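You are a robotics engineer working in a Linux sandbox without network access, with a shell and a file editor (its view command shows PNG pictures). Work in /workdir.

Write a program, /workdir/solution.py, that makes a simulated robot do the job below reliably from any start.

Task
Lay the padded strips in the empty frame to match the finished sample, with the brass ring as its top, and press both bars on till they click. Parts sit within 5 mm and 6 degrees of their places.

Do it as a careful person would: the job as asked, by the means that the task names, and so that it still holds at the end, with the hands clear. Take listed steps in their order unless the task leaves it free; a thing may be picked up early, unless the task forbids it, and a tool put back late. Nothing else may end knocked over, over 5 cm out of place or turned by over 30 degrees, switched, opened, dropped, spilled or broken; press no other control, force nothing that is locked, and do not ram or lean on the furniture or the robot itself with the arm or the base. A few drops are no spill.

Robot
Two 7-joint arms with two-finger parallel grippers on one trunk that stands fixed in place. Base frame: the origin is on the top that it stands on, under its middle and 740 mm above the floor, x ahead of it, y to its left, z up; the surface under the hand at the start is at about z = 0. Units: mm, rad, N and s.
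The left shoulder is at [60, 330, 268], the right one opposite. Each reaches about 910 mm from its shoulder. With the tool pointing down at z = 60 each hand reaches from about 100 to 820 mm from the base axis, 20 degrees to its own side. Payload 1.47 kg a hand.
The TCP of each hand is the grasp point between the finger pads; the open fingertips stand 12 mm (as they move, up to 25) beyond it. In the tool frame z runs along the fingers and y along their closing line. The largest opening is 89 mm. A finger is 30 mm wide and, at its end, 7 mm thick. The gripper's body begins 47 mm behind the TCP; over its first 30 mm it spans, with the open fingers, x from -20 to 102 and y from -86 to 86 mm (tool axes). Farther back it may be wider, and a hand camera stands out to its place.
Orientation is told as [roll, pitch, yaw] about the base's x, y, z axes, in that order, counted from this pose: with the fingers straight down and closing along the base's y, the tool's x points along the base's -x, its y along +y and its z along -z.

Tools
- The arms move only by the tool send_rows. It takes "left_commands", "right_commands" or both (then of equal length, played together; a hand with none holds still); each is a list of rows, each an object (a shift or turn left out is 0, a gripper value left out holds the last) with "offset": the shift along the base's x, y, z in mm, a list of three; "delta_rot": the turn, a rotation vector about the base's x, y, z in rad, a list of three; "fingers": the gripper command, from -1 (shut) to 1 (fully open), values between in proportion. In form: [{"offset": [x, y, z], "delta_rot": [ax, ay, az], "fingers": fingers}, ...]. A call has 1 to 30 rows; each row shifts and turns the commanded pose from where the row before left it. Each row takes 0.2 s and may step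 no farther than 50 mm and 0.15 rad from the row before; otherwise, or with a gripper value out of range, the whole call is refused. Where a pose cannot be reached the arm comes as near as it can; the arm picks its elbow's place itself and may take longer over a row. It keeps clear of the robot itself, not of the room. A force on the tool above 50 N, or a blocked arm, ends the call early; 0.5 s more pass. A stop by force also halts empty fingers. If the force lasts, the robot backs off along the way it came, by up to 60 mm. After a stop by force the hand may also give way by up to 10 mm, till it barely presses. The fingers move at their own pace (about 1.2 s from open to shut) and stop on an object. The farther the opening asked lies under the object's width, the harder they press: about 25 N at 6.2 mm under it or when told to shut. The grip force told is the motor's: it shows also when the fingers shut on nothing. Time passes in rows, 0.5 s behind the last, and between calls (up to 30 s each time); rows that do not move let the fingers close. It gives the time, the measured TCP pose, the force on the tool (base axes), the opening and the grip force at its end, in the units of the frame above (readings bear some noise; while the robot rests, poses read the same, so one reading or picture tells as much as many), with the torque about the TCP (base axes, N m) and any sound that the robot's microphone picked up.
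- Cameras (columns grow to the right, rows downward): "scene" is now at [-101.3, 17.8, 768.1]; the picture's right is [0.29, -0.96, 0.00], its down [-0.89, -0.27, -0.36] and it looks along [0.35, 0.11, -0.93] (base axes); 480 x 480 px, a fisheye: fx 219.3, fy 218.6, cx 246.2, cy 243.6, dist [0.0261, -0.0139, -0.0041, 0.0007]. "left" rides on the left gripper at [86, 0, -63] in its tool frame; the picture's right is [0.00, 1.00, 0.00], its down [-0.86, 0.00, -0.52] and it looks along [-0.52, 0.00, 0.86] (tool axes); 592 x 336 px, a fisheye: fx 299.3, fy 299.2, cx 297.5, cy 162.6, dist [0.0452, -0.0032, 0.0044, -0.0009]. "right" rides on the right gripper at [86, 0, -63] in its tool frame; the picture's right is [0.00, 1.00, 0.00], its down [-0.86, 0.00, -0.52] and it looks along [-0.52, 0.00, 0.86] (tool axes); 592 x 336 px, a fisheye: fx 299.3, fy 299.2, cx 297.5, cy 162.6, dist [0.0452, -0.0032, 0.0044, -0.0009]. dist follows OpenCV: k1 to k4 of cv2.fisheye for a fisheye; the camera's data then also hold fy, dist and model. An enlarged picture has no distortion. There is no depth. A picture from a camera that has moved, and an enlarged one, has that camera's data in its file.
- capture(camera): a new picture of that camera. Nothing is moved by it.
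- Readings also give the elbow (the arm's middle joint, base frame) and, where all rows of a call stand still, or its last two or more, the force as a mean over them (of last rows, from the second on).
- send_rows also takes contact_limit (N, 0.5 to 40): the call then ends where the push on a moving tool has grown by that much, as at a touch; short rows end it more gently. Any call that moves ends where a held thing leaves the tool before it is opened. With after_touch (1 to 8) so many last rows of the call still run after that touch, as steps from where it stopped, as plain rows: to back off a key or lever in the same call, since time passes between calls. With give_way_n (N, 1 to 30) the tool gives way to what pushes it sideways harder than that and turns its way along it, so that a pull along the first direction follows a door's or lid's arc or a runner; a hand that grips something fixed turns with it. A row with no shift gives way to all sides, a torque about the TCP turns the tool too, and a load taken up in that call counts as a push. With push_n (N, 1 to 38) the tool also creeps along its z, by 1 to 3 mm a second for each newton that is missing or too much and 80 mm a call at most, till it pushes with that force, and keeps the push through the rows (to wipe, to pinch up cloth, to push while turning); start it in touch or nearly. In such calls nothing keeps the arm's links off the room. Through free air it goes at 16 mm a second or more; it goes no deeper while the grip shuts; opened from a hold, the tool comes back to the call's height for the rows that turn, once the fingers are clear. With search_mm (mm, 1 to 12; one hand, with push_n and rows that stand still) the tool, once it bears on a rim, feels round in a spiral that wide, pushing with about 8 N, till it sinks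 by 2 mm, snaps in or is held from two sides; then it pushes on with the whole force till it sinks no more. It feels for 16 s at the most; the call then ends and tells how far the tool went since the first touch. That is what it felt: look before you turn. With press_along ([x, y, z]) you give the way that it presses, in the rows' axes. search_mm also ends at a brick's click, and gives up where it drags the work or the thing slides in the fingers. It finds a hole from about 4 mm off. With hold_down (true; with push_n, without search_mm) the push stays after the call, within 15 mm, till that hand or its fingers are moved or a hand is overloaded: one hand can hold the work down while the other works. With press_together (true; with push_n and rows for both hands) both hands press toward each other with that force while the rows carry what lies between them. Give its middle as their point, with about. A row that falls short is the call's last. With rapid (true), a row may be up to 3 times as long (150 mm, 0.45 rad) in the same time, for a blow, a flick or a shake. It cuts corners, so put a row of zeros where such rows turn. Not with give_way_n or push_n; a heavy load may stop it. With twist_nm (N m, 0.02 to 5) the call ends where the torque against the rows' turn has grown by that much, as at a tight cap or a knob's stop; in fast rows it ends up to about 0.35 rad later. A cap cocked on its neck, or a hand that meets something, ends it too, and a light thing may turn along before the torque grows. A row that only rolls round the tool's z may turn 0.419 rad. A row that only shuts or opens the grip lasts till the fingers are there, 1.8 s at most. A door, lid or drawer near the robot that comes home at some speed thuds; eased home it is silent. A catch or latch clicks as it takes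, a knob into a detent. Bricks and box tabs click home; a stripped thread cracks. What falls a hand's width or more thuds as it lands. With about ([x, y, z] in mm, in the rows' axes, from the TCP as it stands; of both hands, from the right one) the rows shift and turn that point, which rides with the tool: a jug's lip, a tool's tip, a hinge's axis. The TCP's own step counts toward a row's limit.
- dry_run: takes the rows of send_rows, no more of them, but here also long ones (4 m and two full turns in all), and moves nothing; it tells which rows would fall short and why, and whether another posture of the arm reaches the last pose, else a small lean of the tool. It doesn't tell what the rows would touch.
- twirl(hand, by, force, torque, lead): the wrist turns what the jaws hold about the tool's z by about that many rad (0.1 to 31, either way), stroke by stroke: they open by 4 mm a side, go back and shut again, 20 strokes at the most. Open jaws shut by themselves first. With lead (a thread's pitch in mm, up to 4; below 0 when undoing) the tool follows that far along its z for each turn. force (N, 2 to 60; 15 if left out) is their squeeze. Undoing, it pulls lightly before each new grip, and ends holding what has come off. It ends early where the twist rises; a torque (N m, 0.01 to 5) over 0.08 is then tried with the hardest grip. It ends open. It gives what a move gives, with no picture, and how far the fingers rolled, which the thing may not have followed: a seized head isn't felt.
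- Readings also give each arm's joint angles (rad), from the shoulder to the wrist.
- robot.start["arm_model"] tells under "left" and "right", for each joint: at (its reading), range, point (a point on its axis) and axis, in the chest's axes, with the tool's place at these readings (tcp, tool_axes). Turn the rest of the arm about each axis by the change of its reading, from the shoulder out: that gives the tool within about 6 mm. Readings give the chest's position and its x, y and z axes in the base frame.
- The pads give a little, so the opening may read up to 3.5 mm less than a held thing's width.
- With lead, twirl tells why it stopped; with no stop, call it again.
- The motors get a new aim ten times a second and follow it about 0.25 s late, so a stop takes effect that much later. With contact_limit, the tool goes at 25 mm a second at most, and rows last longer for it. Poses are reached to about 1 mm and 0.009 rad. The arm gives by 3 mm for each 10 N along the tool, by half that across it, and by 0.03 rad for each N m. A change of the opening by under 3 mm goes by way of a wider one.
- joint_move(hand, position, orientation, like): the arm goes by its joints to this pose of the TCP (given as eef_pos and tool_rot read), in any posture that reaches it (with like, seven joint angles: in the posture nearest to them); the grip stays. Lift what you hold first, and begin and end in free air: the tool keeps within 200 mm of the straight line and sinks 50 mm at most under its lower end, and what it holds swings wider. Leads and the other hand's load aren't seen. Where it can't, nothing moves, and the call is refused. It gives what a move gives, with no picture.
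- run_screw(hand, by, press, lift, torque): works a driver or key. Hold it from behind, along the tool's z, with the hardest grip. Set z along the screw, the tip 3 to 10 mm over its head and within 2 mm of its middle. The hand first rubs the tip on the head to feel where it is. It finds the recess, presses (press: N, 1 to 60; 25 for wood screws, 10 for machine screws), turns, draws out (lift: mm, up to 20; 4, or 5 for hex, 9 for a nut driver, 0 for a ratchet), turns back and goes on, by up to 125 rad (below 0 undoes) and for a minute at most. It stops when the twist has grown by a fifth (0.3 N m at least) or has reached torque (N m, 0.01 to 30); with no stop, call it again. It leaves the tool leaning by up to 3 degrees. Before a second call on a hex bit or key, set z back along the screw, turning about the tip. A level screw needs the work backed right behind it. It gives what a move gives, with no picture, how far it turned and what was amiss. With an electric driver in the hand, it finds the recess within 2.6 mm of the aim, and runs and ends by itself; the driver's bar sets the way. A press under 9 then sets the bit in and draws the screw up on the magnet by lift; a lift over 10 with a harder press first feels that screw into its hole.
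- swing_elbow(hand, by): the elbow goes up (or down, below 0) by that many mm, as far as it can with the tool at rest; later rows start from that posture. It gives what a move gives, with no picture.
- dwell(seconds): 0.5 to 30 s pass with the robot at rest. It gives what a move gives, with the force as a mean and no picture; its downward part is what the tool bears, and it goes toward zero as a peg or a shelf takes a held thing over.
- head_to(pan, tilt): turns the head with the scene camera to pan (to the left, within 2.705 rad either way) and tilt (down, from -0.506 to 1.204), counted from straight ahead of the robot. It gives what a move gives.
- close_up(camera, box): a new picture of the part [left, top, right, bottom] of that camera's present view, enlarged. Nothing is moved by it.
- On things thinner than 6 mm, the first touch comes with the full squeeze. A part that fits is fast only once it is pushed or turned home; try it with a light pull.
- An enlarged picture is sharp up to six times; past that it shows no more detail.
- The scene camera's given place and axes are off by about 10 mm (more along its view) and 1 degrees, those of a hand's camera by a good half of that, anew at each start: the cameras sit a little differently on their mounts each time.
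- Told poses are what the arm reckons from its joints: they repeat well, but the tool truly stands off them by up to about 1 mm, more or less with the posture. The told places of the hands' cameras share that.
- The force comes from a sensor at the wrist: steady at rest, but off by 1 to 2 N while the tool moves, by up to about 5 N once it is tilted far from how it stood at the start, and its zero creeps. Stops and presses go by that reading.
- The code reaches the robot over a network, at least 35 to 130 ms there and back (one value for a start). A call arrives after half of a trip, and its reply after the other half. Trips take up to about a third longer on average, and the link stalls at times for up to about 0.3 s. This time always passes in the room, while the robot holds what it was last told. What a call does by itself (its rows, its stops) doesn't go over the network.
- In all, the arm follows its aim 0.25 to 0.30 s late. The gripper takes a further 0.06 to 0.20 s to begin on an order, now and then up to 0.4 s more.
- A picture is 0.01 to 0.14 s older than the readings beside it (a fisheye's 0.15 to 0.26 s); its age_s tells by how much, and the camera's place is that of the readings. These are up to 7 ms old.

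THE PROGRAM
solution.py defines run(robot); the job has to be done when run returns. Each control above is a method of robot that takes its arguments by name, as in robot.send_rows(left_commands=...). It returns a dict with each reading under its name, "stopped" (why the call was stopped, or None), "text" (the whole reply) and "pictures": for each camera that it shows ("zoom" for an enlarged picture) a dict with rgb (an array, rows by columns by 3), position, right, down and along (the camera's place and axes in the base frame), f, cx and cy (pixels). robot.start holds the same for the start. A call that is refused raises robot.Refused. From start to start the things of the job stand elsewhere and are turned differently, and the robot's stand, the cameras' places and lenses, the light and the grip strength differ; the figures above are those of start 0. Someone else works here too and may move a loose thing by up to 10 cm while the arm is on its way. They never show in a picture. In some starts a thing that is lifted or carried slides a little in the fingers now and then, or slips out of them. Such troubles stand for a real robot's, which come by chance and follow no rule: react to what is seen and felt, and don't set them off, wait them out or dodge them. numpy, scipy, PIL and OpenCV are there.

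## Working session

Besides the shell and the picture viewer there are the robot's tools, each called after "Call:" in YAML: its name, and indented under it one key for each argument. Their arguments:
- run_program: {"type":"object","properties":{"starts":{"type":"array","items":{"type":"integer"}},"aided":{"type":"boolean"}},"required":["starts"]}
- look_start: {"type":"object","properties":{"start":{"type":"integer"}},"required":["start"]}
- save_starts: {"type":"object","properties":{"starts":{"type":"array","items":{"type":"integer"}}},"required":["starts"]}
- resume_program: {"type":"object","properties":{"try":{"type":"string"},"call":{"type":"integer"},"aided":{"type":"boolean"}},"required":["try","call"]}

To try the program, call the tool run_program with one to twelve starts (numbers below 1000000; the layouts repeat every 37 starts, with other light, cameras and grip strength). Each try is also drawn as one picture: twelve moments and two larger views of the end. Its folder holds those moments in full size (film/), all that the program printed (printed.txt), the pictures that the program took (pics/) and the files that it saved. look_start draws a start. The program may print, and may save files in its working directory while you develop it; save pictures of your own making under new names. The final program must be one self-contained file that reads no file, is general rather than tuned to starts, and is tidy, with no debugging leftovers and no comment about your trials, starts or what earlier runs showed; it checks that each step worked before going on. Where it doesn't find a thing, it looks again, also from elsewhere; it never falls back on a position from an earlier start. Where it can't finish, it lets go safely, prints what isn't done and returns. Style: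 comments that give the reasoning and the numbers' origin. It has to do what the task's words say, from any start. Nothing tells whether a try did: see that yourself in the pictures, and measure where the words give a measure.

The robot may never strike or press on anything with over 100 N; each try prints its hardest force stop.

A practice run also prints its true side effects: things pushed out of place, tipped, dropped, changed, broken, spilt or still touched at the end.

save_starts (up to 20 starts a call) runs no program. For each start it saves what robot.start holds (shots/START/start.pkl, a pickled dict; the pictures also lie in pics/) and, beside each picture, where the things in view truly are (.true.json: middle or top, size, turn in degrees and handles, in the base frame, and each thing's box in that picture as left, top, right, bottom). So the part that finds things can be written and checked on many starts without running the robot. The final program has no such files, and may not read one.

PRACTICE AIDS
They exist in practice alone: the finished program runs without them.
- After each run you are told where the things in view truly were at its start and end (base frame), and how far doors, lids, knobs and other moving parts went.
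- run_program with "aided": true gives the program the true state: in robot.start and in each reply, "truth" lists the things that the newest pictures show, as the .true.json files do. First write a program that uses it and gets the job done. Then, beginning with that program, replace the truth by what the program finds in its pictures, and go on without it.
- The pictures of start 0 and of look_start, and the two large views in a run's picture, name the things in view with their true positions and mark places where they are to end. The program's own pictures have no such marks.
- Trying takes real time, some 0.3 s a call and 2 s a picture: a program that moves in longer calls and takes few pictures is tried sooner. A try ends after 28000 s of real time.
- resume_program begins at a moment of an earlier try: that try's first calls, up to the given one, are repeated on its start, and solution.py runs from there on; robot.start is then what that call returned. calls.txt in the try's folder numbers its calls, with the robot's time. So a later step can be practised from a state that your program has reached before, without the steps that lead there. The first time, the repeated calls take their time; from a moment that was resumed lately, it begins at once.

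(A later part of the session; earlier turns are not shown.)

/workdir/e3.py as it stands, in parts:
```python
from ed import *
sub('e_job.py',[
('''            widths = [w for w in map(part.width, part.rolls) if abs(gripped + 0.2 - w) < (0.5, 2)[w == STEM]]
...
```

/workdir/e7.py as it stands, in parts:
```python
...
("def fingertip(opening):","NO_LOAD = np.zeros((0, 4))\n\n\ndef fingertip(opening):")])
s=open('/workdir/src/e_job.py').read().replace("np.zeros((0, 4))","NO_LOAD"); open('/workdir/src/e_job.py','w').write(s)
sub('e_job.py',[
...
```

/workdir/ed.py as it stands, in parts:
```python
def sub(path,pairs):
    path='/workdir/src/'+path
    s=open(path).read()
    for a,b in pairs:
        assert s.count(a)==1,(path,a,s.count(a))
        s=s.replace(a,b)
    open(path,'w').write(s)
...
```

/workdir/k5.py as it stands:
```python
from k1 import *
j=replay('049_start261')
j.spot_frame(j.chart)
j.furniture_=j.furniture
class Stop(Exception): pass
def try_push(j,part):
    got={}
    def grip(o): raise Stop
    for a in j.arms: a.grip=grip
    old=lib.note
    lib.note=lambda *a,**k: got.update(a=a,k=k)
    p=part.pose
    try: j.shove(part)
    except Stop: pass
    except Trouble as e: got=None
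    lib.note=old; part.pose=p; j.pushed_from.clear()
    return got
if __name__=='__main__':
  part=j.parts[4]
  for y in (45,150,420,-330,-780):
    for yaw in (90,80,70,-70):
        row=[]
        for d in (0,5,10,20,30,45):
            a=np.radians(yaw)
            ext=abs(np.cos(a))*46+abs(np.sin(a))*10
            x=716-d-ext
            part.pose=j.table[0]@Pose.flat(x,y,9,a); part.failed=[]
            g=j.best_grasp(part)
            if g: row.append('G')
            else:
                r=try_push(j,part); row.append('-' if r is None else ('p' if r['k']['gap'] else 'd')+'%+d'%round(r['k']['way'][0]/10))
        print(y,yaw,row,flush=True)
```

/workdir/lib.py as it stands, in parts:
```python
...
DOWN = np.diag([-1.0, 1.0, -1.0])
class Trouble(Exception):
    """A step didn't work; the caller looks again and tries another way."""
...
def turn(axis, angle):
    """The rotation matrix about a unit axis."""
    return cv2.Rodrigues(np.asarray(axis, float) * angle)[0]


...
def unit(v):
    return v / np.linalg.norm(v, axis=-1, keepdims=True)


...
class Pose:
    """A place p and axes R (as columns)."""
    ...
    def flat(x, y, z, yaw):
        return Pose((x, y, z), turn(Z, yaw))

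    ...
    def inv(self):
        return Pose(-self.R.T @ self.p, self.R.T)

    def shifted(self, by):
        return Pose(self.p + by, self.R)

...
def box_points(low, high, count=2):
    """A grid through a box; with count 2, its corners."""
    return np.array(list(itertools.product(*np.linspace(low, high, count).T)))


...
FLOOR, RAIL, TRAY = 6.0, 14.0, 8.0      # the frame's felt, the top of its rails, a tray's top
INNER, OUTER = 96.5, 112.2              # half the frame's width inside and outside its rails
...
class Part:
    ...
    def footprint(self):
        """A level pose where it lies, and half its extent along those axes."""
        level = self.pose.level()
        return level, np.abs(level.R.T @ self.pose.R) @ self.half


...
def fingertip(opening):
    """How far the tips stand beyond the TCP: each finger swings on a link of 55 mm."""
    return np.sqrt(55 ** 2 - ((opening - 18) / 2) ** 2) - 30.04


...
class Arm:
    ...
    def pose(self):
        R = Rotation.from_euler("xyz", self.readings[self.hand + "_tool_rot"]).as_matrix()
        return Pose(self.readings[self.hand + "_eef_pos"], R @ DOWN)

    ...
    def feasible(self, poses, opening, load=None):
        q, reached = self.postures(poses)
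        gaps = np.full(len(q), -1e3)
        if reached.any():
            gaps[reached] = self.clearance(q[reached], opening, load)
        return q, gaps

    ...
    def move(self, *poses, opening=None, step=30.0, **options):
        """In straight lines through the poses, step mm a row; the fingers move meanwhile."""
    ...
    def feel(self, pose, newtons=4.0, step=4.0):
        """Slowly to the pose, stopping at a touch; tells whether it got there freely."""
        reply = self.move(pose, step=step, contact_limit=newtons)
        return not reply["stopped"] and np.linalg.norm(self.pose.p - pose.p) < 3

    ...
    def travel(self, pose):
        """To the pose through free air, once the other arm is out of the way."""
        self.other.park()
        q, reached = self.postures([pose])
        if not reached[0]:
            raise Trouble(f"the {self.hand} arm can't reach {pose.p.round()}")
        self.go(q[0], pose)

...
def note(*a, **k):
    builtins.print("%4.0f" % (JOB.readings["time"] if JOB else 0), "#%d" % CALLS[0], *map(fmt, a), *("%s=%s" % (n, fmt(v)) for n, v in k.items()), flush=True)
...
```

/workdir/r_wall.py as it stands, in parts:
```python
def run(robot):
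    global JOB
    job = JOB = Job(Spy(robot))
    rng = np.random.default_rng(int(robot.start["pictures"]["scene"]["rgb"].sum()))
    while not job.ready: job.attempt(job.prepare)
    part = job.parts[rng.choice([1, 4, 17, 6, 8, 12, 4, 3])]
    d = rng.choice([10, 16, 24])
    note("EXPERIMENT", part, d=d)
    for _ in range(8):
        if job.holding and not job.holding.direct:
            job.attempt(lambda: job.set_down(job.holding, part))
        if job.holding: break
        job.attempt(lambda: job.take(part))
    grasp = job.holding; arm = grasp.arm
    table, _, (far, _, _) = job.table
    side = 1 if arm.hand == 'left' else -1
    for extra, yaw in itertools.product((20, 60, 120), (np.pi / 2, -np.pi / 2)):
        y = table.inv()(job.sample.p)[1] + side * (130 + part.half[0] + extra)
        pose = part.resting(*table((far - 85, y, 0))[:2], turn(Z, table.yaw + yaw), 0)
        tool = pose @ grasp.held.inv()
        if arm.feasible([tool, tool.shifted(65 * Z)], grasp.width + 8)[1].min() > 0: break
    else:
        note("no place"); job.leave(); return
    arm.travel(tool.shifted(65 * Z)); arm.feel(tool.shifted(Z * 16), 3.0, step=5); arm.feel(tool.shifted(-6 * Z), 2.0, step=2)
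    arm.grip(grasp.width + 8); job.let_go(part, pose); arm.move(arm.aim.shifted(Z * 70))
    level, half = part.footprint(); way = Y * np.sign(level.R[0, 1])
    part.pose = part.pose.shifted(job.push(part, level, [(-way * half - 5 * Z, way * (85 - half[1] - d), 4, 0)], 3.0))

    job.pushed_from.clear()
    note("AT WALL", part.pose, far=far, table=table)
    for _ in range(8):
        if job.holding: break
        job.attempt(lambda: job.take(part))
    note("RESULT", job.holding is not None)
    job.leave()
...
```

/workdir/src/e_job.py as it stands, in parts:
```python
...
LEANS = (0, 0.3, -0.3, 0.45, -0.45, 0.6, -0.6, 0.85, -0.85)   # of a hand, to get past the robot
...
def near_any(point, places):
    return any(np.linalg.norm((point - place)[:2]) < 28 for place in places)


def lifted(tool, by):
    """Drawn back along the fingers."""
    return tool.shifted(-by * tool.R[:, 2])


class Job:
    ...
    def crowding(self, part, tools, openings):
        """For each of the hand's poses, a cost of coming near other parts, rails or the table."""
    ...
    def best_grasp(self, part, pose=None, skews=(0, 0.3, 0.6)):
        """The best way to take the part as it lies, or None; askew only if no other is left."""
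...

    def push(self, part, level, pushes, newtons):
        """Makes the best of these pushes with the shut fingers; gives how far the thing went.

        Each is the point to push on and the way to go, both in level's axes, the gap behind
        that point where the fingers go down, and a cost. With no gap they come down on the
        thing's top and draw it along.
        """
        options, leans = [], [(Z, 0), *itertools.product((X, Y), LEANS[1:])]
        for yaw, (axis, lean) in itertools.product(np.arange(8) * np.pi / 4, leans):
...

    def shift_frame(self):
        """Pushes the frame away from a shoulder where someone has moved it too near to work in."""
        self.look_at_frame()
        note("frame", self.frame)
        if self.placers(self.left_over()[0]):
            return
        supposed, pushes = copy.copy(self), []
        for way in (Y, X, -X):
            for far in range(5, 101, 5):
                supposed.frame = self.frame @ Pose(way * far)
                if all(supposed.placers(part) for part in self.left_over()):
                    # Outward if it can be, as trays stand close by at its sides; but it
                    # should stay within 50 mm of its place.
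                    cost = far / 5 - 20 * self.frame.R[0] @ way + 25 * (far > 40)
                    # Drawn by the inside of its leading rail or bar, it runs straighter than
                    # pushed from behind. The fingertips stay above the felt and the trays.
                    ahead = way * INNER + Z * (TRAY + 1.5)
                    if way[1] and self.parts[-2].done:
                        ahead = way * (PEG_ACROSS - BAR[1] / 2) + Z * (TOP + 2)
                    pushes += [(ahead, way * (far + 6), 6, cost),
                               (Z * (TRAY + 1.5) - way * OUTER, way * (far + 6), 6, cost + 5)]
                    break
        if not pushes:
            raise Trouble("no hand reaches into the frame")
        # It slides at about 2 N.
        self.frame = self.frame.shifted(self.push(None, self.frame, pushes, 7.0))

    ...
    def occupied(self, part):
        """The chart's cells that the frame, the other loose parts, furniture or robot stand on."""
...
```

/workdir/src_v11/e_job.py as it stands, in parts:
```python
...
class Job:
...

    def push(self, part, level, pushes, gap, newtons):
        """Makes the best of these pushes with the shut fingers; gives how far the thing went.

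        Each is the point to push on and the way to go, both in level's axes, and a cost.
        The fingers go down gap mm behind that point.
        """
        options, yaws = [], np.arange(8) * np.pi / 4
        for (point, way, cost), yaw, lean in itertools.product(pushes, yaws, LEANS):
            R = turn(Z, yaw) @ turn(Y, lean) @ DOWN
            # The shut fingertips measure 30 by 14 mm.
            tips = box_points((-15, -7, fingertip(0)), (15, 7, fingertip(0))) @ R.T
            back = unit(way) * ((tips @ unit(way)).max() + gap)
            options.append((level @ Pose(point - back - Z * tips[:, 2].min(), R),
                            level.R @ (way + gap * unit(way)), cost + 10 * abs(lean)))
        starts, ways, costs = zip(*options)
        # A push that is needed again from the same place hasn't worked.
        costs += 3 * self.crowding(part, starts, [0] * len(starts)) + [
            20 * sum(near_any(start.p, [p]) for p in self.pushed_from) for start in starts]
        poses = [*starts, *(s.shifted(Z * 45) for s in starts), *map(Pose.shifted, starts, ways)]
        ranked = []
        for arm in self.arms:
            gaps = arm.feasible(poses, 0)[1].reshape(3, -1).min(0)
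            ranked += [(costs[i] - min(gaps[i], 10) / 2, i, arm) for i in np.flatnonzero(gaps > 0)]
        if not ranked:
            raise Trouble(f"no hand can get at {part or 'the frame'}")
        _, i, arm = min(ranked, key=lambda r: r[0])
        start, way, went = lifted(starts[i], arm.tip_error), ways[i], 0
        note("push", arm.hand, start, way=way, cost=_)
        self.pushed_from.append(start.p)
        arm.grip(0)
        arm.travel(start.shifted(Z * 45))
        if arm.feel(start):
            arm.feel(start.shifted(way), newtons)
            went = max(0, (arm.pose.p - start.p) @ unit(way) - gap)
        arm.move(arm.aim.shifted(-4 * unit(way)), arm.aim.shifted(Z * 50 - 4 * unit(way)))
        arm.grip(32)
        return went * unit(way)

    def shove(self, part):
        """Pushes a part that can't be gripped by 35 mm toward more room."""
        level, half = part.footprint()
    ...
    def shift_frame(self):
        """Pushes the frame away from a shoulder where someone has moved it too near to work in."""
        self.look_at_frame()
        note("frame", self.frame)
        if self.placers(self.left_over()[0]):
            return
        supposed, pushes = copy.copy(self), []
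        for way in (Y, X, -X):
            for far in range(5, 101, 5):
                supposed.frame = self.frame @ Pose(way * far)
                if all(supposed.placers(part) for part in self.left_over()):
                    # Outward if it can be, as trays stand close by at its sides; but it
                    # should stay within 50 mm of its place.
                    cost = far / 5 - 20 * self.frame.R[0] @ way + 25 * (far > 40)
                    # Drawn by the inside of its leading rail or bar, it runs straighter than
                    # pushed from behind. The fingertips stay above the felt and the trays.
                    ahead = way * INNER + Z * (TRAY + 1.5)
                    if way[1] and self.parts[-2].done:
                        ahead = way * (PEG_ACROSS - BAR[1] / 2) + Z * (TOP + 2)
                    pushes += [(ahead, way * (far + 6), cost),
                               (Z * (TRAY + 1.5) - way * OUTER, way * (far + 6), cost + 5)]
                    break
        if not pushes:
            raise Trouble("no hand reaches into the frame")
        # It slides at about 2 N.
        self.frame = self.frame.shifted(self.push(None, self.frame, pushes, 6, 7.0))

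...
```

```bash
cd /workdir && cat > /tmp/e.py <<'EOF'
from ed import *
s=open('src/e_job.py').read()
a=s.index('    def push(self, part, level, pushes, newtons):'); b=s.index('    def shift_frame(self):')
new='''    def push(self, part, level, pushes, gap, newtons):
        """Makes the best of these pushes with the shut fingers; gives how far the thing went.

        Each is the point to push on and the way to go, both in level's axes, and a cost.
        The fingers go down gap mm behind the side that this point is on.
        """
        options, leans = [], [(Z, 0), *itertools.product((X, Y), LEANS[1:])]
        for yaw, (axis, lean) in itertools.product(np.arange(8) * np.pi / 4, leans):
            R = turn(Z, yaw) @ turn(axis, lean) @ DOWN
            # The shut fingertips measure 30 by 14 mm, and their last 9 mm may touch the thing.
            tips = box_points((-15, -7, fingertip(0) - 9), (15, 7, fingertip(0))) @ R.T
            lowest = tips[tips[:, 2] < tips[:, 2].min() + 1].mean(0)
            for point, way, cost in pushes:
                ahead = unit(way).round()
                leading = tips[np.argmax(tips @ (ahead - Z / 100))] - lowest
                start = Pose(point - lowest - ahead * (leading @ ahead + gap), R)
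                # If the corner that leads is a high one, it rides up on the thing and jams it.
                options.append((level @ start, level.R @ (way + gap * ahead),
                                cost + 10 * abs(lean) + 2 * leading[2]))
        starts, ways, costs = zip(*options)
        # A push that is needed again from the same place hasn't worked.
        costs += 3 * self.crowding(part, starts, [0] * len(starts)) + [
            20 * sum(near_any(start.p, [p]) for p in self.pushed_from) for start in starts]
        poses = [*starts, *(s.shifted(Z * 45) for s in starts), *map(Pose.shifted, starts, ways)]
        ranked = []
        for arm in self.arms:
            gaps = arm.feasible(poses, 0)[1].reshape(3, -1).min(0)
            ranked += [(costs[i] - min(gaps[i], 10) / 2, i, arm) for i in np.flatnonzero(gaps > 0)]
        if not ranked:
            raise Trouble(f"no hand can get at {part or 'the frame'}")
        _, i, arm = min(ranked, key=lambda r: r[0])
        start, way, went = lifted(starts[i], arm.tip_error), ways[i], 0
        note("push", arm.hand, start, way=way, cost=_)
        self.pushed_from.append(start.p)
        arm.grip(0)
        arm.travel(start.shifted(Z * 45))
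        if arm.feel(start):
            arm.feel(start.shifted(way), newtons)
            went = max(0, (arm.pose.p - start.p) @ unit(way) - gap)
        note("  pushed", arm.pose, force=arm.force, went=went)
        arm.move(arm.aim.shifted(-4 * unit(way)), arm.aim.shifted(Z * 50 - 4 * unit(way)))
        arm.grip(32)
        return went * unit(way)

    def shove(self, part):
        """Pushes a part that can't be gripped toward more room, where a hand can get at it."""
        level, half = part.footprint()
        room = self.room(~self.occupied(part))
        outline = box_points(-half * (1, 1, 0), half * (1, 1, 0), 5)
        part.failed.clear()
        part.doubts += 1

        def cost_of(shift, swing=0.0):
            after = level @ Pose.flat(*shift, swing)
            stuck = self.best_grasp(part, after @ level.inv() @ part.pose) is None
            return 20 * stuck - np.minimum(self.chart.at(room, after(outline)), 25).mean()

        pushes = []
        for way in (X, -X, Y, -Y):
            cost = cost_of(35 * way)
            pushes += [((X * at - way) * half, 35 * way, cost)
                       for at in ((-0.7, 0, 0.7) if way[1] else (0,))]
        # Close along a wall no finger gets behind it. But an end that is pushed aslant, within
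        # the pads' friction of about 0.5, goes with the fingers and swings out.
        for way, out in itertools.product((X, -X), (Y, -Y)):
            cost = cost_of(70 * way + 15 * out, -way[0] * out[1] * np.arctan2(15, half[0])) + 3
            pushes += [((out * at - way) * half - 3 * Z, 70 * way + 30 * out, cost + 5 * at)
                       for at in (0, 0.5, 1)]
        # A strip slides at under 1 N, and the sensor is off by up to 2 N on the move.
        part.pose = part.pose.shifted(self.push(part, level, pushes, 4, 5.0))

'''
open('src/e_job.py','w').write(s[:a]+new+s[b:])
sub('e_job.py',[('''                    pushes += [(ahead, way * (far + 6), 6, cost),
                               (Z * (TRAY + 1.5) - way * OUTER, way * (far + 6), 6, cost + 5)]''','''                    pushes += [(ahead, way * (far + 6), cost),
                               (Z * (TRAY + 1.5) - way * OUTER, way * (far + 6), cost + 5)]'''),
("self.push(None, self.frame, pushes, 7.0)","self.push(None, self.frame, pushes, 6, 7.0)")])
s=open('r_wall.py').read()
s=s.replace("[(-way * half - 5 * Z, way * (85 - half[1] - d), 4, 0)], 3.0))","[(-way * half - 5 * Z, way * (85 - half[1] - d), 0)], 4, 6.0))")
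s=s.replace("[10, 16, 24]","[8, 14, 22]").replace("itertools.product((20, 60, 120), (np.pi / 2, -np.pi / 2)):","itertools.product((20, 60, 120, 180, 240), (np.pi / 2, -np.pi / 2)):")
s=s.replace("        if arm.feasible([tool,","        if job.chart.at(job.room(~job.occupied(part)), pose(box_points((-part.half[0], -45, 0), (part.half[0], 45, 0), 7))).min() > 0 and arm.feasible([tool,")
open('r_wall.py','w').write(s)
EOF
PYTHONPATH=. python3 /tmp/e.py; ./build.sh r_wall.py; sed -i "s/('p' if r\['k'\]\['gap'\] else 'd')+'%+d'%round(r\['k'\]\['way'\]\[0\]\/10)/'p%+d,%+d:%d'%(round(r['k']['way'][0]\/10),round(r['k']['way'][1]\/10),r['k']['cost'])/; s/for y in (45,150,420,-330,-780)/for y in (45,150,420)/; s/(0,5,10,20,30,45)/(0,5,10,20,35)/; s/(90,80,70,-70)/(90,80,70)/" k5.py; time OMP_NUM_THREADS=1 python3 k5.py
```

```text
45 90 ['-', '-', 'p-3,-7:5', 'p-3,-7:0', 'G']
45 80 ['-', 'p-4,-7:4', 'p-4,-7:0', 'p-4,-7:-5', 'G']
45 70 ['p+4,-1:48', 'p+4,-1:44', 'p-5,-6:3', 'p-1,-4:-10', 'G']
150 90 ['p-3,+7:-4', 'p-3,-7:-9', 'p-3,-7:-13', 'p-3,-7:-20', 'G']
150 80 ['p-2,+8:-10', 'p-2,+8:-14', 'p-2,+8:-16', 'G', 'G']
150 70 ['G', 'G', 'G', 'G', 'G']
420 90 ['-', 'p-3,+7:51', 'p-3,+7:49', 'p+0,+4:9', 'G']
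420 80 ['-', 'p+1,+4:12', 'p+1,+4:10', 'G', 'G']
420 70 ['G', 'G', 'G', 'G', 'G']
real	2m23.495s
user	2m5.633s
sys	0m16.978s
```

Call:
run_program:
  starts: [261,252,253,255,257,258]
  aided: true

```text
start 261: the program ran to its end; ended at 153 s after 105 calls; force stops 0; side effects: none; picture: runs/054_start261/film.png
truly, at the start (base frame, mm): patchwork frame middle [367.0, -170.0, 11.0], turned -90.0 degrees; long padded strip middle [245.0, 152.0, 17.0], turned -90.0 degrees; short padded strip middle [156.0, -108.0, 9.0], turned 170.0 degrees; short padded strip middle [289.0, 236.0, 17.0], turned 103.0 degrees; short padded strip middle [452.0, -44.0, 10.0], turned 6.0 degrees; long padded strip middle [341.0, 162.0, 17.0], turned -90.0 degrees; short padded strip middle [122.0, 160.0, 9.0], turned 49.0 degrees; short padded strip middle [433.0, 273.0, 15.0], turned 171.0 degrees; long padded strip middle [622.0, 66.0, 9.0], turned 65.0 degrees; short padded strip middle [437.0, 152.0, 17.0], turned -90.0 degrees; padded square middle [138.0, -6.0, 9.0], turned 18.0 degrees; short padded strip middle [226.0, -424.0, 17.0], turned 173.0 degrees; long padded strip middle [400.0, -577.0, 17.0], turned 103.0 degrees; long padded strip middle [60.0, -513.0, 9.0], turned -62.0 degrees; short padded strip middle [542.0, -456.0, 14.0], turned -180.0 degrees; long padded strip middle [352.0, -378.0, 17.0], turned -93.0 degrees
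truly, at the end (base frame, mm): patchwork frame middle [366.0, -170.0, 11.0], turned -90.0 degrees; long padded strip middle [245.0, 152.0, 17.0], turned -90.0 degrees; short padded strip middle [156.0, -108.0, 9.0], turned 170.0 degrees; short padded strip middle [289.0, 236.0, 17.0], turned 103.0 degrees; short padded strip middle [452.0, -44.0, 10.0], turned 6.0 degrees; long padded strip middle [341.0, 162.0, 17.0], turned -90.0 degrees; short padded strip middle [122.0, 160.0, 9.0], turned 49.0 degrees; short padded strip middle [433.0, 273.0, 15.0], turned 171.0 degrees; long padded strip middle [622.0, 66.0, 9.0], turned 65.0 degrees; short padded strip middle [437.0, 152.0, 17.0], turned -90.0 degrees; padded square middle [138.0, -6.0, 9.0], turned 18.0 degrees; short padded strip middle [226.0, -424.0, 17.0], turned 173.0 degrees; long padded strip middle [400.0, -577.0, 17.0], turned 103.0 degrees; long padded strip middle [60.0, -513.0, 9.0], turned -62.0 degrees; short padded strip middle [542.0, -456.0, 14.0], turned -180.0 degrees; long padded strip middle [352.0, -378.0, 17.0], turned -93.0 degrees

start 252: the program ran to its end; ended at 228 s after 132 calls; force stops 0; side effects: patch bar1 is still touched; picture: runs/054_start252/film.png
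truly, at the start (base frame, mm): patchwork frame middle [381.0, -71.0, 11.0], turned -87.0 degrees; long padded strip middle [245.0, 248.0, 17.0], turned -87.0 degrees; short padded strip middle [468.0, 136.0, 17.0], turned -46.0 degrees; short padded strip middle [72.0, 181.0, 9.0], turned -44.0 degrees; short padded strip middle [299.0, 147.0, 17.0], turned -87.0 degrees; long padded strip middle [346.0, 234.0, 17.0], turned 102.0 degrees; short padded strip middle [136.0, 43.0, 9.0], turned 140.0 degrees; short padded strip middle [387.0, 287.0, 17.0], turned -87.0 degrees; long padded strip middle [396.0, 143.0, 17.0], turned -87.0 degrees; short padded strip middle [511.0, 319.0, 17.0], turned -173.0 degrees; padded square middle [606.0, 117.0, 9.0], turned -12.0 degrees; short padded strip middle [160.0, -496.0, 9.0], turned -71.0 degrees; long padded strip middle [204.0, -316.0, 9.0], turned 85.0 degrees; long padded strip middle [296.0, -425.0, 17.0], turned -168.0 degrees; short padded strip middle [377.0, -337.0, 17.0], turned -7.0 degrees; long padded strip middle [541.0, -320.0, 14.0], turned -60.0 degrees
truly, at the end (base frame, mm): patchwork frame middle [381.0, -71.0, 11.0], turned -87.0 degrees; long padded strip middle [245.0, 248.0, 17.0], turned -87.0 degrees; short padded strip middle [468.0, 136.0, 17.0], turned -46.0 degrees; short padded strip middle [72.0, 181.0, 9.0], turned -44.0 degrees; short padded strip middle [299.0, 147.0, 17.0], turned -87.0 degrees; long padded strip middle [346.0, 234.0, 17.0], turned 102.0 degrees; short padded strip middle [136.0, 43.0, 9.0], turned 140.0 degrees; short padded strip middle [387.0, 287.0, 17.0], turned -87.0 degrees; long padded strip middle [396.0, 143.0, 17.0], turned -87.0 degrees; short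 padded strip middle [511.0, 319.0, 17.0], turned -173.0 degrees; padded square middle [606.0, 117.0, 9.0], turned -12.0 degrees; short padded strip middle [160.0, -496.0, 9.0], turned -71.0 degrees; long padded strip middle [204.0, -316.0, 9.0], turned 85.0 degrees; long padded strip middle [296.0, -425.0, 17.0], turned -168.0 degrees; short padded strip middle [377.0, -337.0, 17.0], turned -7.0 degrees; long padded strip middle [541.0, -320.0, 14.0], turned -60.0 degrees

start 253: the program ran to its end; ended at 187 s after 119 calls; force stops 0; side effects: none; picture: runs/054_start253/film.png
truly, at the start (base frame, mm): patchwork frame middle [366.0, 230.0, 11.0], turned -90.0 degrees; long padded strip middle [245.0, 552.0, 17.0], turned -90.0 degrees; short padded strip middle [73.0, 570.0, 9.0], turned 149.0 degrees; short padded strip middle [293.0, 582.0, 17.0], turned -90.0 degrees; short padded strip middle [578.0, 448.0, 9.0], turned 48.0 degrees; long padded strip middle [341.0, 562.0, 17.0], turned -90.0 degrees; short padded strip middle [333.0, 689.0, 10.0], turned 179.0 degrees; long padded strip middle [350.0, 404.0, 17.0], turned 95.0 degrees; short padded strip middle [437.0, 552.0, 17.0], turned -90.0 degrees; padded square middle [433.0, 389.0, 17.0], turned 20.0 degrees; short padded strip middle [158.0, 148.0, 9.0], turned -91.0 degrees; long padded strip middle [154.0, -166.0, 9.0], turned -31.0 degrees; long padded strip middle [379.0, 34.0, 17.0], turned 29.0 degrees; short padded strip middle [537.0, -167.0, 17.0], turned -104.0 degrees; long padded strip middle [393.0, -94.0, 17.0], turned 97.0 degrees; long padded strip middle [381.0, -209.0, 17.0], turned 26.0 degrees
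truly, at the end (base frame, mm): patchwork frame middle [366.0, 230.0, 11.0], turned -90.0 degrees; long padded strip middle [245.0, 552.0, 17.0], turned -90.0 degrees; short padded strip middle [293.0, 582.0, 17.0], turned -90.0 degrees; short padded strip middle [578.0, 448.0, 9.0], turned 48.0 degrees; long padded strip middle [341.0, 562.0, 17.0], turned -90.0 degrees; short padded strip middle [122.0, 438.0, 9.0], turned -62.0 degrees; short padded strip middle [333.0, 689.0, 10.0], turned 179.0 degrees; long padded strip middle [350.0, 404.0, 17.0], turned 95.0 degrees; short padded strip middle [437.0, 552.0, 17.0], turned -90.0 degrees; padded square middle [433.0, 389.0, 17.0], turned 20.0 degrees; short padded strip middle [158.0, 148.0, 9.0], turned -91.0 degrees; long padded strip middle [154.0, -166.0, 9.0], turned -31.0 degrees; long padded strip middle [379.0, 34.0, 17.0], turned 29.0 degrees; short padded strip middle [537.0, -167.0, 17.0], turned -104.0 degrees; long padded strip middle [393.0, -94.0, 17.0], turned 97.0 degrees; long padded strip middle [381.0, -209.0, 17.0], turned 26.0 degrees

start 255: the program ran to its end; ended at 162 s after 109 calls; force stops 0; side effects: none; picture: runs/054_start255/film.png
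truly, at the start (base frame, mm): patchwork frame middle [373.0, -165.0, 11.0], turned -87.0 degrees; long padded strip middle [143.0, 120.0, 14.0], turned -9.0 degrees; short padded strip middle [210.0, -149.0, 9.0], turned -75.0 degrees; short padded strip middle [292.0, 240.0, 17.0], turned -112.0 degrees; short padded strip middle [282.0, 62.0, 17.0], turned -92.0 degrees; long padded strip middle [351.0, 220.0, 17.0], turned -90.0 degrees; short padded strip middle [127.0, -39.0, 9.0], turned 82.0 degrees; short padded strip middle [177.0, 209.0, 14.0], turned 20.0 degrees; long padded strip middle [387.0, 3.0, 17.0], turned 177.0 degrees; short padded strip middle [656.0, 54.0, 9.0], turned -134.0 degrees; padded square middle [473.0, 72.0, 17.0], turned 125.0 degrees; short padded strip middle [150.0, -471.0, 9.0], turned 117.0 degrees; long padded strip middle [170.0, -635.0, 9.0], turned 50.0 degrees; long padded strip middle [264.0, -419.0, 17.0], turned -83.0 degrees; short padded strip middle [158.0, -307.0, 9.0], turned 55.0 degrees; long padded strip middle [335.0, -456.0, 17.0], turned -101.0 degrees
truly, at the end (base frame, mm): patchwork frame middle [373.0, -165.0, 11.0], turned -87.0 degrees; long padded strip middle [143.0, 120.0, 14.0], turned -9.0 degrees; short padded strip middle [210.0, -149.0, 9.0], turned -75.0 degrees; short padded strip middle [292.0, 240.0, 17.0], turned -112.0 degrees; short padded strip middle [282.0, 62.0, 17.0], turned -92.0 degrees; long padded strip middle [351.0, 220.0, 17.0], turned -90.0 degrees; short padded strip middle [127.0, -39.0, 9.0], turned 82.0 degrees; short padded strip middle [177.0, 209.0, 14.0], turned 20.0 degrees; long padded strip middle [651.0, -448.0, 9.0], turned 67.0 degrees; short padded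 strip middle [656.0, 54.0, 9.0], turned -134.0 degrees; padded square middle [473.0, 72.0, 17.0], turned 125.0 degrees; short padded strip middle [150.0, -471.0, 9.0], turned 117.0 degrees; long padded strip middle [170.0, -635.0, 9.0], turned 50.0 degrees; long padded strip middle [264.0, -419.0, 17.0], turned -83.0 degrees; short padded strip middle [158.0, -307.0, 9.0], turned 55.0 degrees; long padded strip middle [335.0, -456.0, 17.0], turned -101.0 degrees

start 257: the program ran to its end; ended at 361 s after 198 calls; force stops 0; side effects: none; picture: runs/054_start257/film.png
truly, at the start (base frame, mm): patchwork frame middle [356.0, -166.0, 11.0], turned -90.0 degrees; long padded strip middle [89.0, 151.0, 9.0], turned -42.0 degrees; short padded strip middle [315.0, 55.0, 17.0], turned 7.0 degrees; short padded strip middle [396.0, 2.0, 17.0], turned 171.0 degrees; short padded strip middle [154.0, 23.0, 9.0], turned 30.0 degrees; long padded strip middle [336.0, 209.0, 17.0], turned 80.0 degrees; short padded strip middle [593.0, 110.0, 9.0], turned -125.0 degrees; short padded strip middle [389.0, 182.0, 17.0], turned -90.0 degrees; long padded strip middle [616.0, 7.0, 9.0], turned -163.0 degrees; short padded strip middle [443.0, 178.0, 17.0], turned 82.0 degrees; padded square middle [562.0, 187.0, 9.0], turned 15.0 degrees; short padded strip middle [269.0, -420.0, 17.0], turned -88.0 degrees; long padded strip middle [563.0, -443.0, 10.0], turned -71.0 degrees; long padded strip middle [316.0, -408.0, 17.0], turned -88.0 degrees; short padded strip middle [67.0, -465.0, 9.0], turned 129.0 degrees; long padded strip middle [152.0, -453.0, 9.0], turned 99.0 degrees
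truly, at the end (base frame, mm): patchwork frame middle [356.0, -166.0, 11.0], turned -90.0 degrees; long padded strip middle [89.0, 151.0, 9.0], turned -42.0 degrees; short padded strip middle [315.0, 55.0, 17.0], turned 7.0 degrees; short padded strip middle [396.0, 2.0, 17.0], turned 171.0 degrees; short padded strip middle [154.0, 23.0, 9.0], turned 30.0 degrees; long padded strip middle [336.0, 209.0, 17.0], turned 80.0 degrees; short padded strip middle [593.0, 110.0, 9.0], turned -125.0 degrees; short padded strip middle [389.0, 182.0, 17.0], turned -90.0 degrees; long padded strip middle [605.0, 337.0, 9.0], turned -87.0 degrees; short padded strip middle [443.0, 178.0, 17.0], turned 82.0 degrees; padded square middle [562.0, 187.0, 9.0], turned 15.0 degrees; short padded strip middle [269.0, -420.0, 17.0], turned -88.0 degrees; long padded strip middle [563.0, -443.0, 10.0], turned -71.0 degrees; long padded strip middle [316.0, -408.0, 17.0], turned -88.0 degrees; long padded strip middle [272.0, -642.0, 14.0], turned 94.0 degrees; long padded strip middle [366.0, -342.0, 17.0], turned -108.0 degrees

start 258: the program ran to its end; ended at 199 s after 119 calls; force stops 0; side effects: none; picture: runs/054_start258/film.png
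truly, at the start (base frame, mm): patchwork frame middle [366.0, 230.0, 11.0], turned -90.0 degrees; long padded strip middle [245.0, 552.0, 17.0], turned -90.0 degrees; short padded strip middle [171.0, 284.0, 9.0], turned -89.0 degrees; short padded strip middle [294.0, 676.0, 16.0], turned -79.0 degrees; short padded strip middle [191.0, 425.0, 9.0], turned -92.0 degrees; long padded strip middle [341.0, 562.0, 17.0], turned -90.0 degrees; short padded strip middle [490.0, 404.0, 17.0], turned 140.0 degrees; short padded strip middle [94.0, 564.0, 9.0], turned 105.0 degrees; long padded strip middle [357.0, 444.0, 17.0], turned -168.0 degrees; short padded strip middle [413.0, 583.0, 17.0], turned -101.0 degrees; padded square middle [598.0, 392.0, 9.0], turned -94.0 degrees; short padded strip middle [405.0, -139.0, 17.0], turned 75.0 degrees; long padded strip middle [139.0, -223.0, 9.0], turned -35.0 degrees; long padded strip middle [293.0, -8.0, 17.0], turned -90.0 degrees; short padded strip middle [97.0, 52.0, 9.0], turned -120.0 degrees; long padded strip middle [170.0, 148.0, 9.0], turned -78.0 degrees
truly, at the end (base frame, mm): patchwork frame middle [366.0, 230.0, 11.0], turned -90.0 degrees; long padded strip middle [245.0, 552.0, 17.0], turned -90.0 degrees; short padded strip middle [294.0, 676.0, 16.0], turned -79.0 degrees; short padded strip middle [191.0, 425.0, 9.0], turned -92.0 degrees; long padded strip middle [341.0, 562.0, 17.0], turned -90.0 degrees; short padded strip middle [490.0, 404.0, 17.0], turned 140.0 degrees; long padded strip middle [357.0, 444.0, 17.0], turned -168.0 degrees; short padded strip middle [528.0, -66.0, 9.0], turned -87.0 degrees; padded square middle [598.0, 392.0, 9.0], turned -94.0 degrees; short padded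 strip middle [404.0, -139.0, 17.0], turned 76.0 degrees; long padded strip middle [139.0, -223.0, 9.0], turned -35.0 degrees; long padded strip middle [292.0, -9.0, 17.0], turned -90.0 degrees; short padded strip middle [97.0, 52.0, 9.0], turned -120.0 degrees; long padded strip middle [170.0, 148.0, 9.0], turned -78.0 degrees; long padded strip middle [111.0, -119.0, 9.0], turned 152.0 degrees; long padded strip middle [646.0, -47.0, 9.0], turned -134.0 degrees
```

```bash
cd /workdir && for s in 261 252 253 255 257 258; do echo == $s; grep -v "^$" runs/054_start$s/printed.txt | grep -v "   way \|locate\|look \|calibrated\|peek\|section" | sed 's/truth=.*//' | cut -c1-160; done
```

```text
== 261
  73 #61 EXPERIMENT the orange piece of 112 mm d=8
  88 #69 fit the orange piece of 112 mm <345.7 -531.9 17.0|0.000 -0.001 1.519> q=0.97 L=112.88 o=0.90 e=[1 1] 
  95 #73 grip right <344.9 -544.3 44.9|0.000 0.002 1.515> want=[345 -544.5 45.3] width=19.60 direct=True skew=False
 108 #79 push right <614.8 -348.5 29.1|-0.300 -0.000 1.594> way=[71 1.6 0] cost=8.38
 117 #83   pushed <642.0 -347.4 30.5|-0.300 -0.001 1.595> force=[-0.1 -0.2 2] went=23.18
 119 #85 AT WALL <665.8 -347.3 9.0|0.000 0.000 1.594> far=719.49 table=<0.0 0.0 0.0|0.000 0.000 0.023>
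 128 #92 fit the orange piece of 112 mm <666.5 -347.1 9.0|-0.000 -0.002 1.588> q=0.96 L=112.60 o=0.87 e=[1 1] 
 134 #95 grip right <662.8 -360.7 34.3|-0.000 -0.601 1.286> want=[662.5 -360.6 33] width=19.60 direct=False skew=True
 136 #96 RESULT True
 136 #96 set down [650 -510 1.2] <644.6 -523.0 34.3|0.000 -0.600 1.178> way=0
 145 #100 down <645.0 -523.0 34.4|0.004 -0.600 1.178> want=[644.6 -523 34.3] force=[-0.3 -0.1 0.6]
 153 #105 END real=223.42
== 252
  73 #61 EXPERIMENT a bar d=14
  88 #69 fit a bar <463.2 -359.0 17.0|0.001 0.001 1.575> q=0.93 L=225.00 o=0.83 e=[1 1] 
  95 #72 grip right <463.8 -403.6 42.9|0.000 -0.004 1.578> want=[463.4 -403.4 42.8] width=26.00 direct=True skew=False
 106 #78 push right <612.7 -337.5 29.2|-0.300 -0.000 1.581> way=[62 0.7 0] cost=6.27
 116 #82   pushed <675.4 -337.8 28.4|-0.298 0.002 1.582> force=[-0.2 0.1 0.3] went=58.68
 119 #84 AT WALL <702.2 -336.5 9.0|0.000 0.000 1.581> far=724.93 table=<0.0 0.0 0.0|0.000 0.000 0.011>
 134 #92 fit a bar <707.2 -339.2 9.0|0.001 0.000 1.567> q=0.90 L=225.00 o=0.82 e=[1 1] 
 134 #92 push right <692.3 -470.6 29.9|-0.600 -0.000 1.567> way=[-29.7 74.1 0] cost=-11.15
 154 #97   pushed <662.0 -397.8 29.1|-0.599 0.002 1.565> force=[-0.2 -2.5 0] went=74.85
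 171 #107 fit a bar <706.2 -273.1 9.0|-0.000 0.000 1.460> q=0.84 L=225.00 o=0.73 e=[1 1] 
 171 #107 push right <687.5 -403.3 30.8|-0.450 0.000 1.460> way=[-21.6 76.9 0] cost=-9.02
 189 #112   pushed <671.2 -346.1 31.1|-0.450 0.000 1.463> force=[0 0.3 0.2] went=55.52
 206 #122 fit a bar <707.1 -217.8 9.0|-0.000 -0.001 1.300> q=0.92 L=225.00 o=0.82 e=[1 1] 
 216 #127 grip right <671.8 -325.7 30.8|-0.004 -0.602 1.014> want=[673.2 -324.5 30.3] width=31.60 direct=False skew=True
 217 #128 RESULT True
 217 #128 set down [620 -450 1.2] <576.3 -555.5 31.0|0.000 -0.600 1.178> way=0
 220 #129 TROUBLE a bar slipped out of the fingers
 228 #132 END real=303.09
== 253
  85 #68 EXPERIMENT a bar d=8
 100 #76 fit a bar <591.9 18.6 16.1|0.044 -0.049 2.863> q=0.91 L=225.00 o=0.87 e=[1 1] 
 106 #79 grip right <550.7 32.0 44.6|-0.042 0.045 -0.276> want=[550.7 31.6 44] width=25.90 direct=True skew=False
 123 #86 push left <611.9 -30.5 29.4|0.300 0.000 -1.573> way=[68 -0.2 0] cost=6.27
 137 #92   pushed <611.8 -30.2 30.2|0.302 0.002 -1.576> force=[-0.9 0.1 0.3] went=0
 140 #94 AT WALL <642.8 -30.6 9.0|0.000 0.000 -1.573> far=727.84 table=<0.0 0.0 0.0|0.000 0.000 -0.003>
 164 #107 fit a bar <642.8 -29.6 9.0|-0.000 -0.002 -1.568> q=0.92 L=225.00 o=0.63 e=[1 1] 
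 170 #110 grip left <643.3 -74.1 36.3|-0.005 0.007 1.576> want=[642.9 -74.1 35.1] width=25.90 direct=True skew=False
 172 #111 RESULT True
 172 #111 set down [620 -60 1.6] <620.0 -104.7 36.0|0.000 0.000 1.571> way=0
 180 #114 down <620.2 -104.7 36.5|0.001 0.001 1.572> want=[620 -104.7 36] force=[-0.1 0.1 0]
 187 #119 END real=241.57
== 255
  76 #61 EXPERIMENT the cream piece of 92 mm d=8
  91 #69 fit the cream piece of 92 mm <385.7 1.7 17.0|0.000 -0.001 3.090> q=0.88 L=93.02 o=0.93 e=[1 1] 
  97 #72 grip right <385.8 2.1 45.5|0.000 -0.001 3.093> want=[385.8 1.7 44.9] width=19.50 direct=True skew=False
 113 #79 push right <624.4 -371.1 28.7|-0.300 0.000 1.555> way=[71 -1.1 0] cost=8.38
 122 #83   pushed <645.3 -371.3 27.6|-0.298 0.002 1.555> force=[-0.3 0.1 0.1] went=16.85
 124 #85 AT WALL <669.0 -371.8 9.0|0.000 0.000 1.555> far=742.86 table=<0.0 0.0 0.0|0.000 0.000 -0.016>
 133 #92 fit the cream piece of 92 mm <673.5 -370.9 9.0|0.000 -0.002 1.564> q=0.86 L=92.00 o=0.93 e=[1 1] 
 142 #98 grip right <669.7 -384.1 32.3|0.007 -0.600 1.263> want=[669.4 -384.1 32.6] width=19.50 direct=False skew=True
 143 #99 RESULT True
 143 #99 set down [650 -450 1.2] <644.8 -462.7 32.3|-0.000 -0.600 1.178> way=0
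 153 #103 down <644.5 -462.8 32.2|0.004 -0.599 1.180> want=[644.8 -462.7 32.3] force=[-1 0 0.9]
 162 #109 END real=228.57
== 257
   0 #1 TROUBLE joint_move was refused: it found no way there; nothing moved
  88 #68 EXPERIMENT the cream piece of 92 mm d=22
 108 #78 fit the cream piece of 92 mm <615.3 6.4 9.0|-0.000 0.000 0.308> q=0.90 L=92.11 o=0.45 e=[1 -1] 
 111 #81 fit the cream piece of 92 mm <615.3 6.4 9.0|-0.000 0.000 0.308> q=0.91 L=92.21 o=0.30 e=[1 -1] 
 111 #81 TROUBLE the views of the cream piece of 92 mm don't agree
 132 #93 fit the cream piece of 92 mm <616.3 7.3 9.0|-0.000 0.000 0.292> q=0.90 L=91.46 o=0.45 e=[1 1] 
 132 #93 push left <552.8 -7.3 34.1|0.450 0.000 -2.849> way=[37.3 11.2 0] cost=-20.75
 150 #98   pushed <590.1 4.2 34.5|0.449 0.000 -2.848> force=[-0.7 0.2 -0.3] went=35.01
 166 #107 fit the cream piece of 92 mm <649.2 16.6 9.0|-0.000 0.000 0.297> q=0.85 L=92.90 o=0.87 e=[1 1] 
 180 #113 TROUBLE the fingers didn't get down beside the cream piece of 92 mm
 198 #122 fit the cream piece of 92 mm <652.3 18.3 9.0|-0.000 -0.000 0.305> q=0.86 L=91.54 o=0.46 e=[1 1] 
 211 #127 grip right <669.0 32.3 33.5|0.004 -0.600 -0.295> want=[669.3 32 33.2] width=20.20 direct=False skew=True
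 213 #128 set down [380 360 0.4] <396.2 366.7 33.5|-0.000 -0.600 0.393> way=0
 222 #132 down <396.1 367.7 33.5|0.005 -0.602 0.396> want=[396.2 366.7 33.5] force=[-0.4 -2 7.3]
 225 #134 TROUBLE the right arm fell short: None
 246 #145 fit the cream piece of 92 mm <379.4 360.1 9.0|-0.000 -0.000 0.404> q=0.82 L=91.61 o=0.72 e=[1 1] 
 257 #150 grip left <379.4 359.8 38.2|-0.004 0.000 -2.737> want=[379.4 360.1 37.7] width=19.40 direct=True skew=False
 273 #156 push left <604.9 200.6 28.5|0.000 0.000 0.776> way=[57 -0.5 0] cost=-0.34
 287 #161   pushed <661.7 200.5 28.0|0.002 0.004 0.779> force=[0 0 -0.4] went=52.83
 290 #163 AT WALL <687.3 199.8 9.0|0.000 0.000 1.561> far=717.51 table=<0.0 0.0 0.0|0.000 0.000 -0.009>
 299 #169 fit the cream piece of 92 mm <686.8 198.4 9.0|-0.000 -0.000 1.515> q=0.86 L=91.41 o=0.81 e=[1 1] 
 299 #169 push left <678.8 133.7 31.1|-0.450 -0.000 1.515> way=[-25.8 75.6 0] cost=-21.91
 317 #174   pushed <652.9 210.2 30.5|-0.447 -0.002 1.518> force=[0.2 -0.1 -0.3] went=76.73
 336 #185 fit the cream piece of 92 mm <687.8 261.9 9.0|0.000 -0.000 1.389> q=0.84 L=90.78 o=0.80 e=[1 1] 
 342 #188 grip left <668.8 216.8 29.2|0.000 0.854 -2.349> want=[668.7 217 29.1] width=25.60 direct=False skew=True
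 344 #189 RESULT True
 344 #189 set down [620 330 4.3] <600.5 283.0 29.4|0.000 0.850 -1.963> way=0
 353 #193 down <601.1 283.0 29.3|-0.002 0.854 -1.960> want=[600.5 283 29.4] force=[-0.1 -0.2 0.9]
 361 #198 END real=457.98
== 258
  79 #61 EXPERIMENT the white piece of 152 mm d=22
  96 #70 fit the white piece of 152 mm <413.3 582.3 17.0|-0.000 0.000 1.381> q=0.88 L=152.34 o=0.89 e=[1 1] 
 102 #74 grip left <414.7 590.0 45.3|0.005 0.002 -1.766> want=[414.8 590.2 45.6] width=19.60 direct=True skew=False
 117 #80 push left <613.2 537.2 28.4|0.000 0.000 0.793> way=[57 0.4 0] cost=-0.34
 131 #85   pushed <670.5 536.8 27.3|0.002 0.002 0.792> force=[0.1 0 -0.4] went=53.31
 134 #87 AT WALL <696.0 537.8 9.0|0.000 0.000 1.579> far=731.92 table=<0.0 0.0 0.0|0.000 0.000 0.008>
 146 #94 fit the white piece of 152 mm <696.1 537.0 9.0|-0.000 0.000 1.522> q=0.94 L=151.59 o=0.90 e=[1 1] 
 146 #94 push left <687.2 442.3 31.0|0.450 0.000 -1.619> way=[-26.4 75.4 0] cost=-20.98
 165 #99   pushed <661.6 518.1 30.2|0.449 -0.004 -1.618> force=[-0.2 -0.2 -0.9] went=75.98
 180 #110 fit the white piece of 152 mm <695.6 605.9 9.0|-0.000 0.001 1.444> q=0.91 L=151.52 o=0.72 e=[1 1] 
 186 #113 grip left <675.7 530.2 29.5|0.007 0.852 -2.292> want=[675.2 530.3 29.2] width=24.30 direct=False skew=True
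 188 #114 RESULT True
 188 #114 set down [560 -300 3.1] <479.4 -300.0 29.6|0.000 0.850 3.142> way=0
 192 #116     joint_move ['stopped (left hand): the held thing left the tool; the commanded pose is now the measured one']
 194 #116 TROUBLE the left arm was stopped: stopped (left hand): the held thing left the tool; the commanded pose is now the measured one
 199 #119 END real=269.42
```

View /workdir/runs/054_start252/film.png

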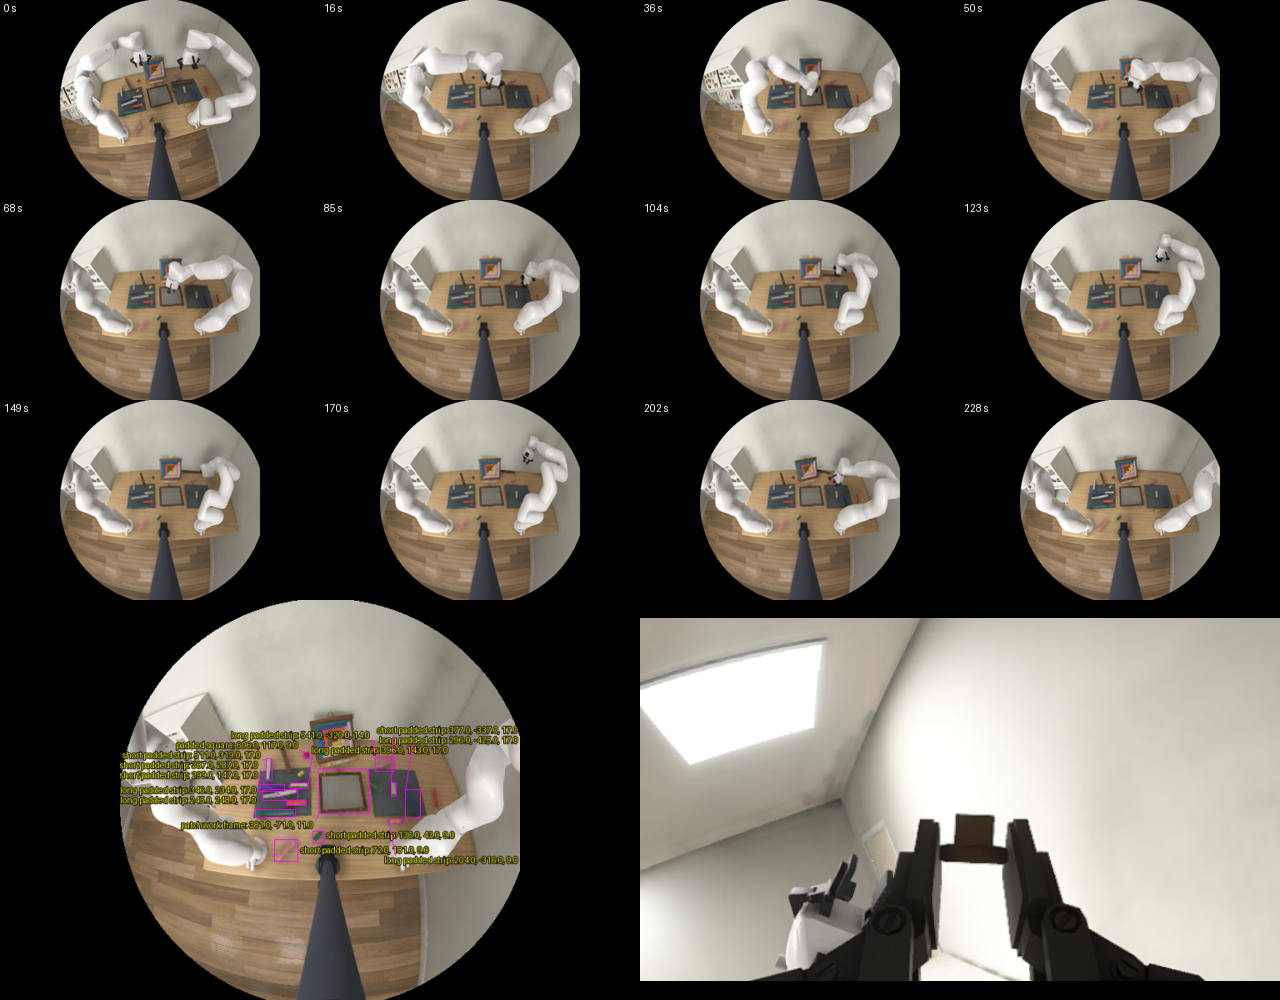

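```bash
cd /workdir && grep -n "\.width\b" src/e_job.py
```

```text
512:            width = part.width(pose.R) if closing else part.size[0]
611:        allowed = 2.0 if grasp.width > 30 or grasp.width == STEM else 0.9
612:        if abs(gripped + 0.2 - grasp.width) > allowed:
615:            widths = [w for w in map(part.width, part.rolls)
625:            grasp.width, grasp.slid, grasp.direct = gripped, True, False
771:        if grasp.arm.opening < grasp.width - 5:
805:        balls = np.vstack([hand_balls(grasp.width + 8), arm.load])
822:                               grasp.width + 8)
863:        arm.grip(grasp.width + (4.5 if way else 8))
929:        reach = fingertip(grasp.width) + grasp.arm.tip_error
930:        tips = tool([(x, s * (grasp.width / 2 + 3.5), reach) for x in (-15, 15) for s in (1, -1)])
987:        arm.grip(grasp.width + 7)
1106:        arm.grip(grasp.width + 10)
1156:            if grasp.arm.opening < grasp.width - 5:
1193:        arm.grip(grasp.width + 12)
```

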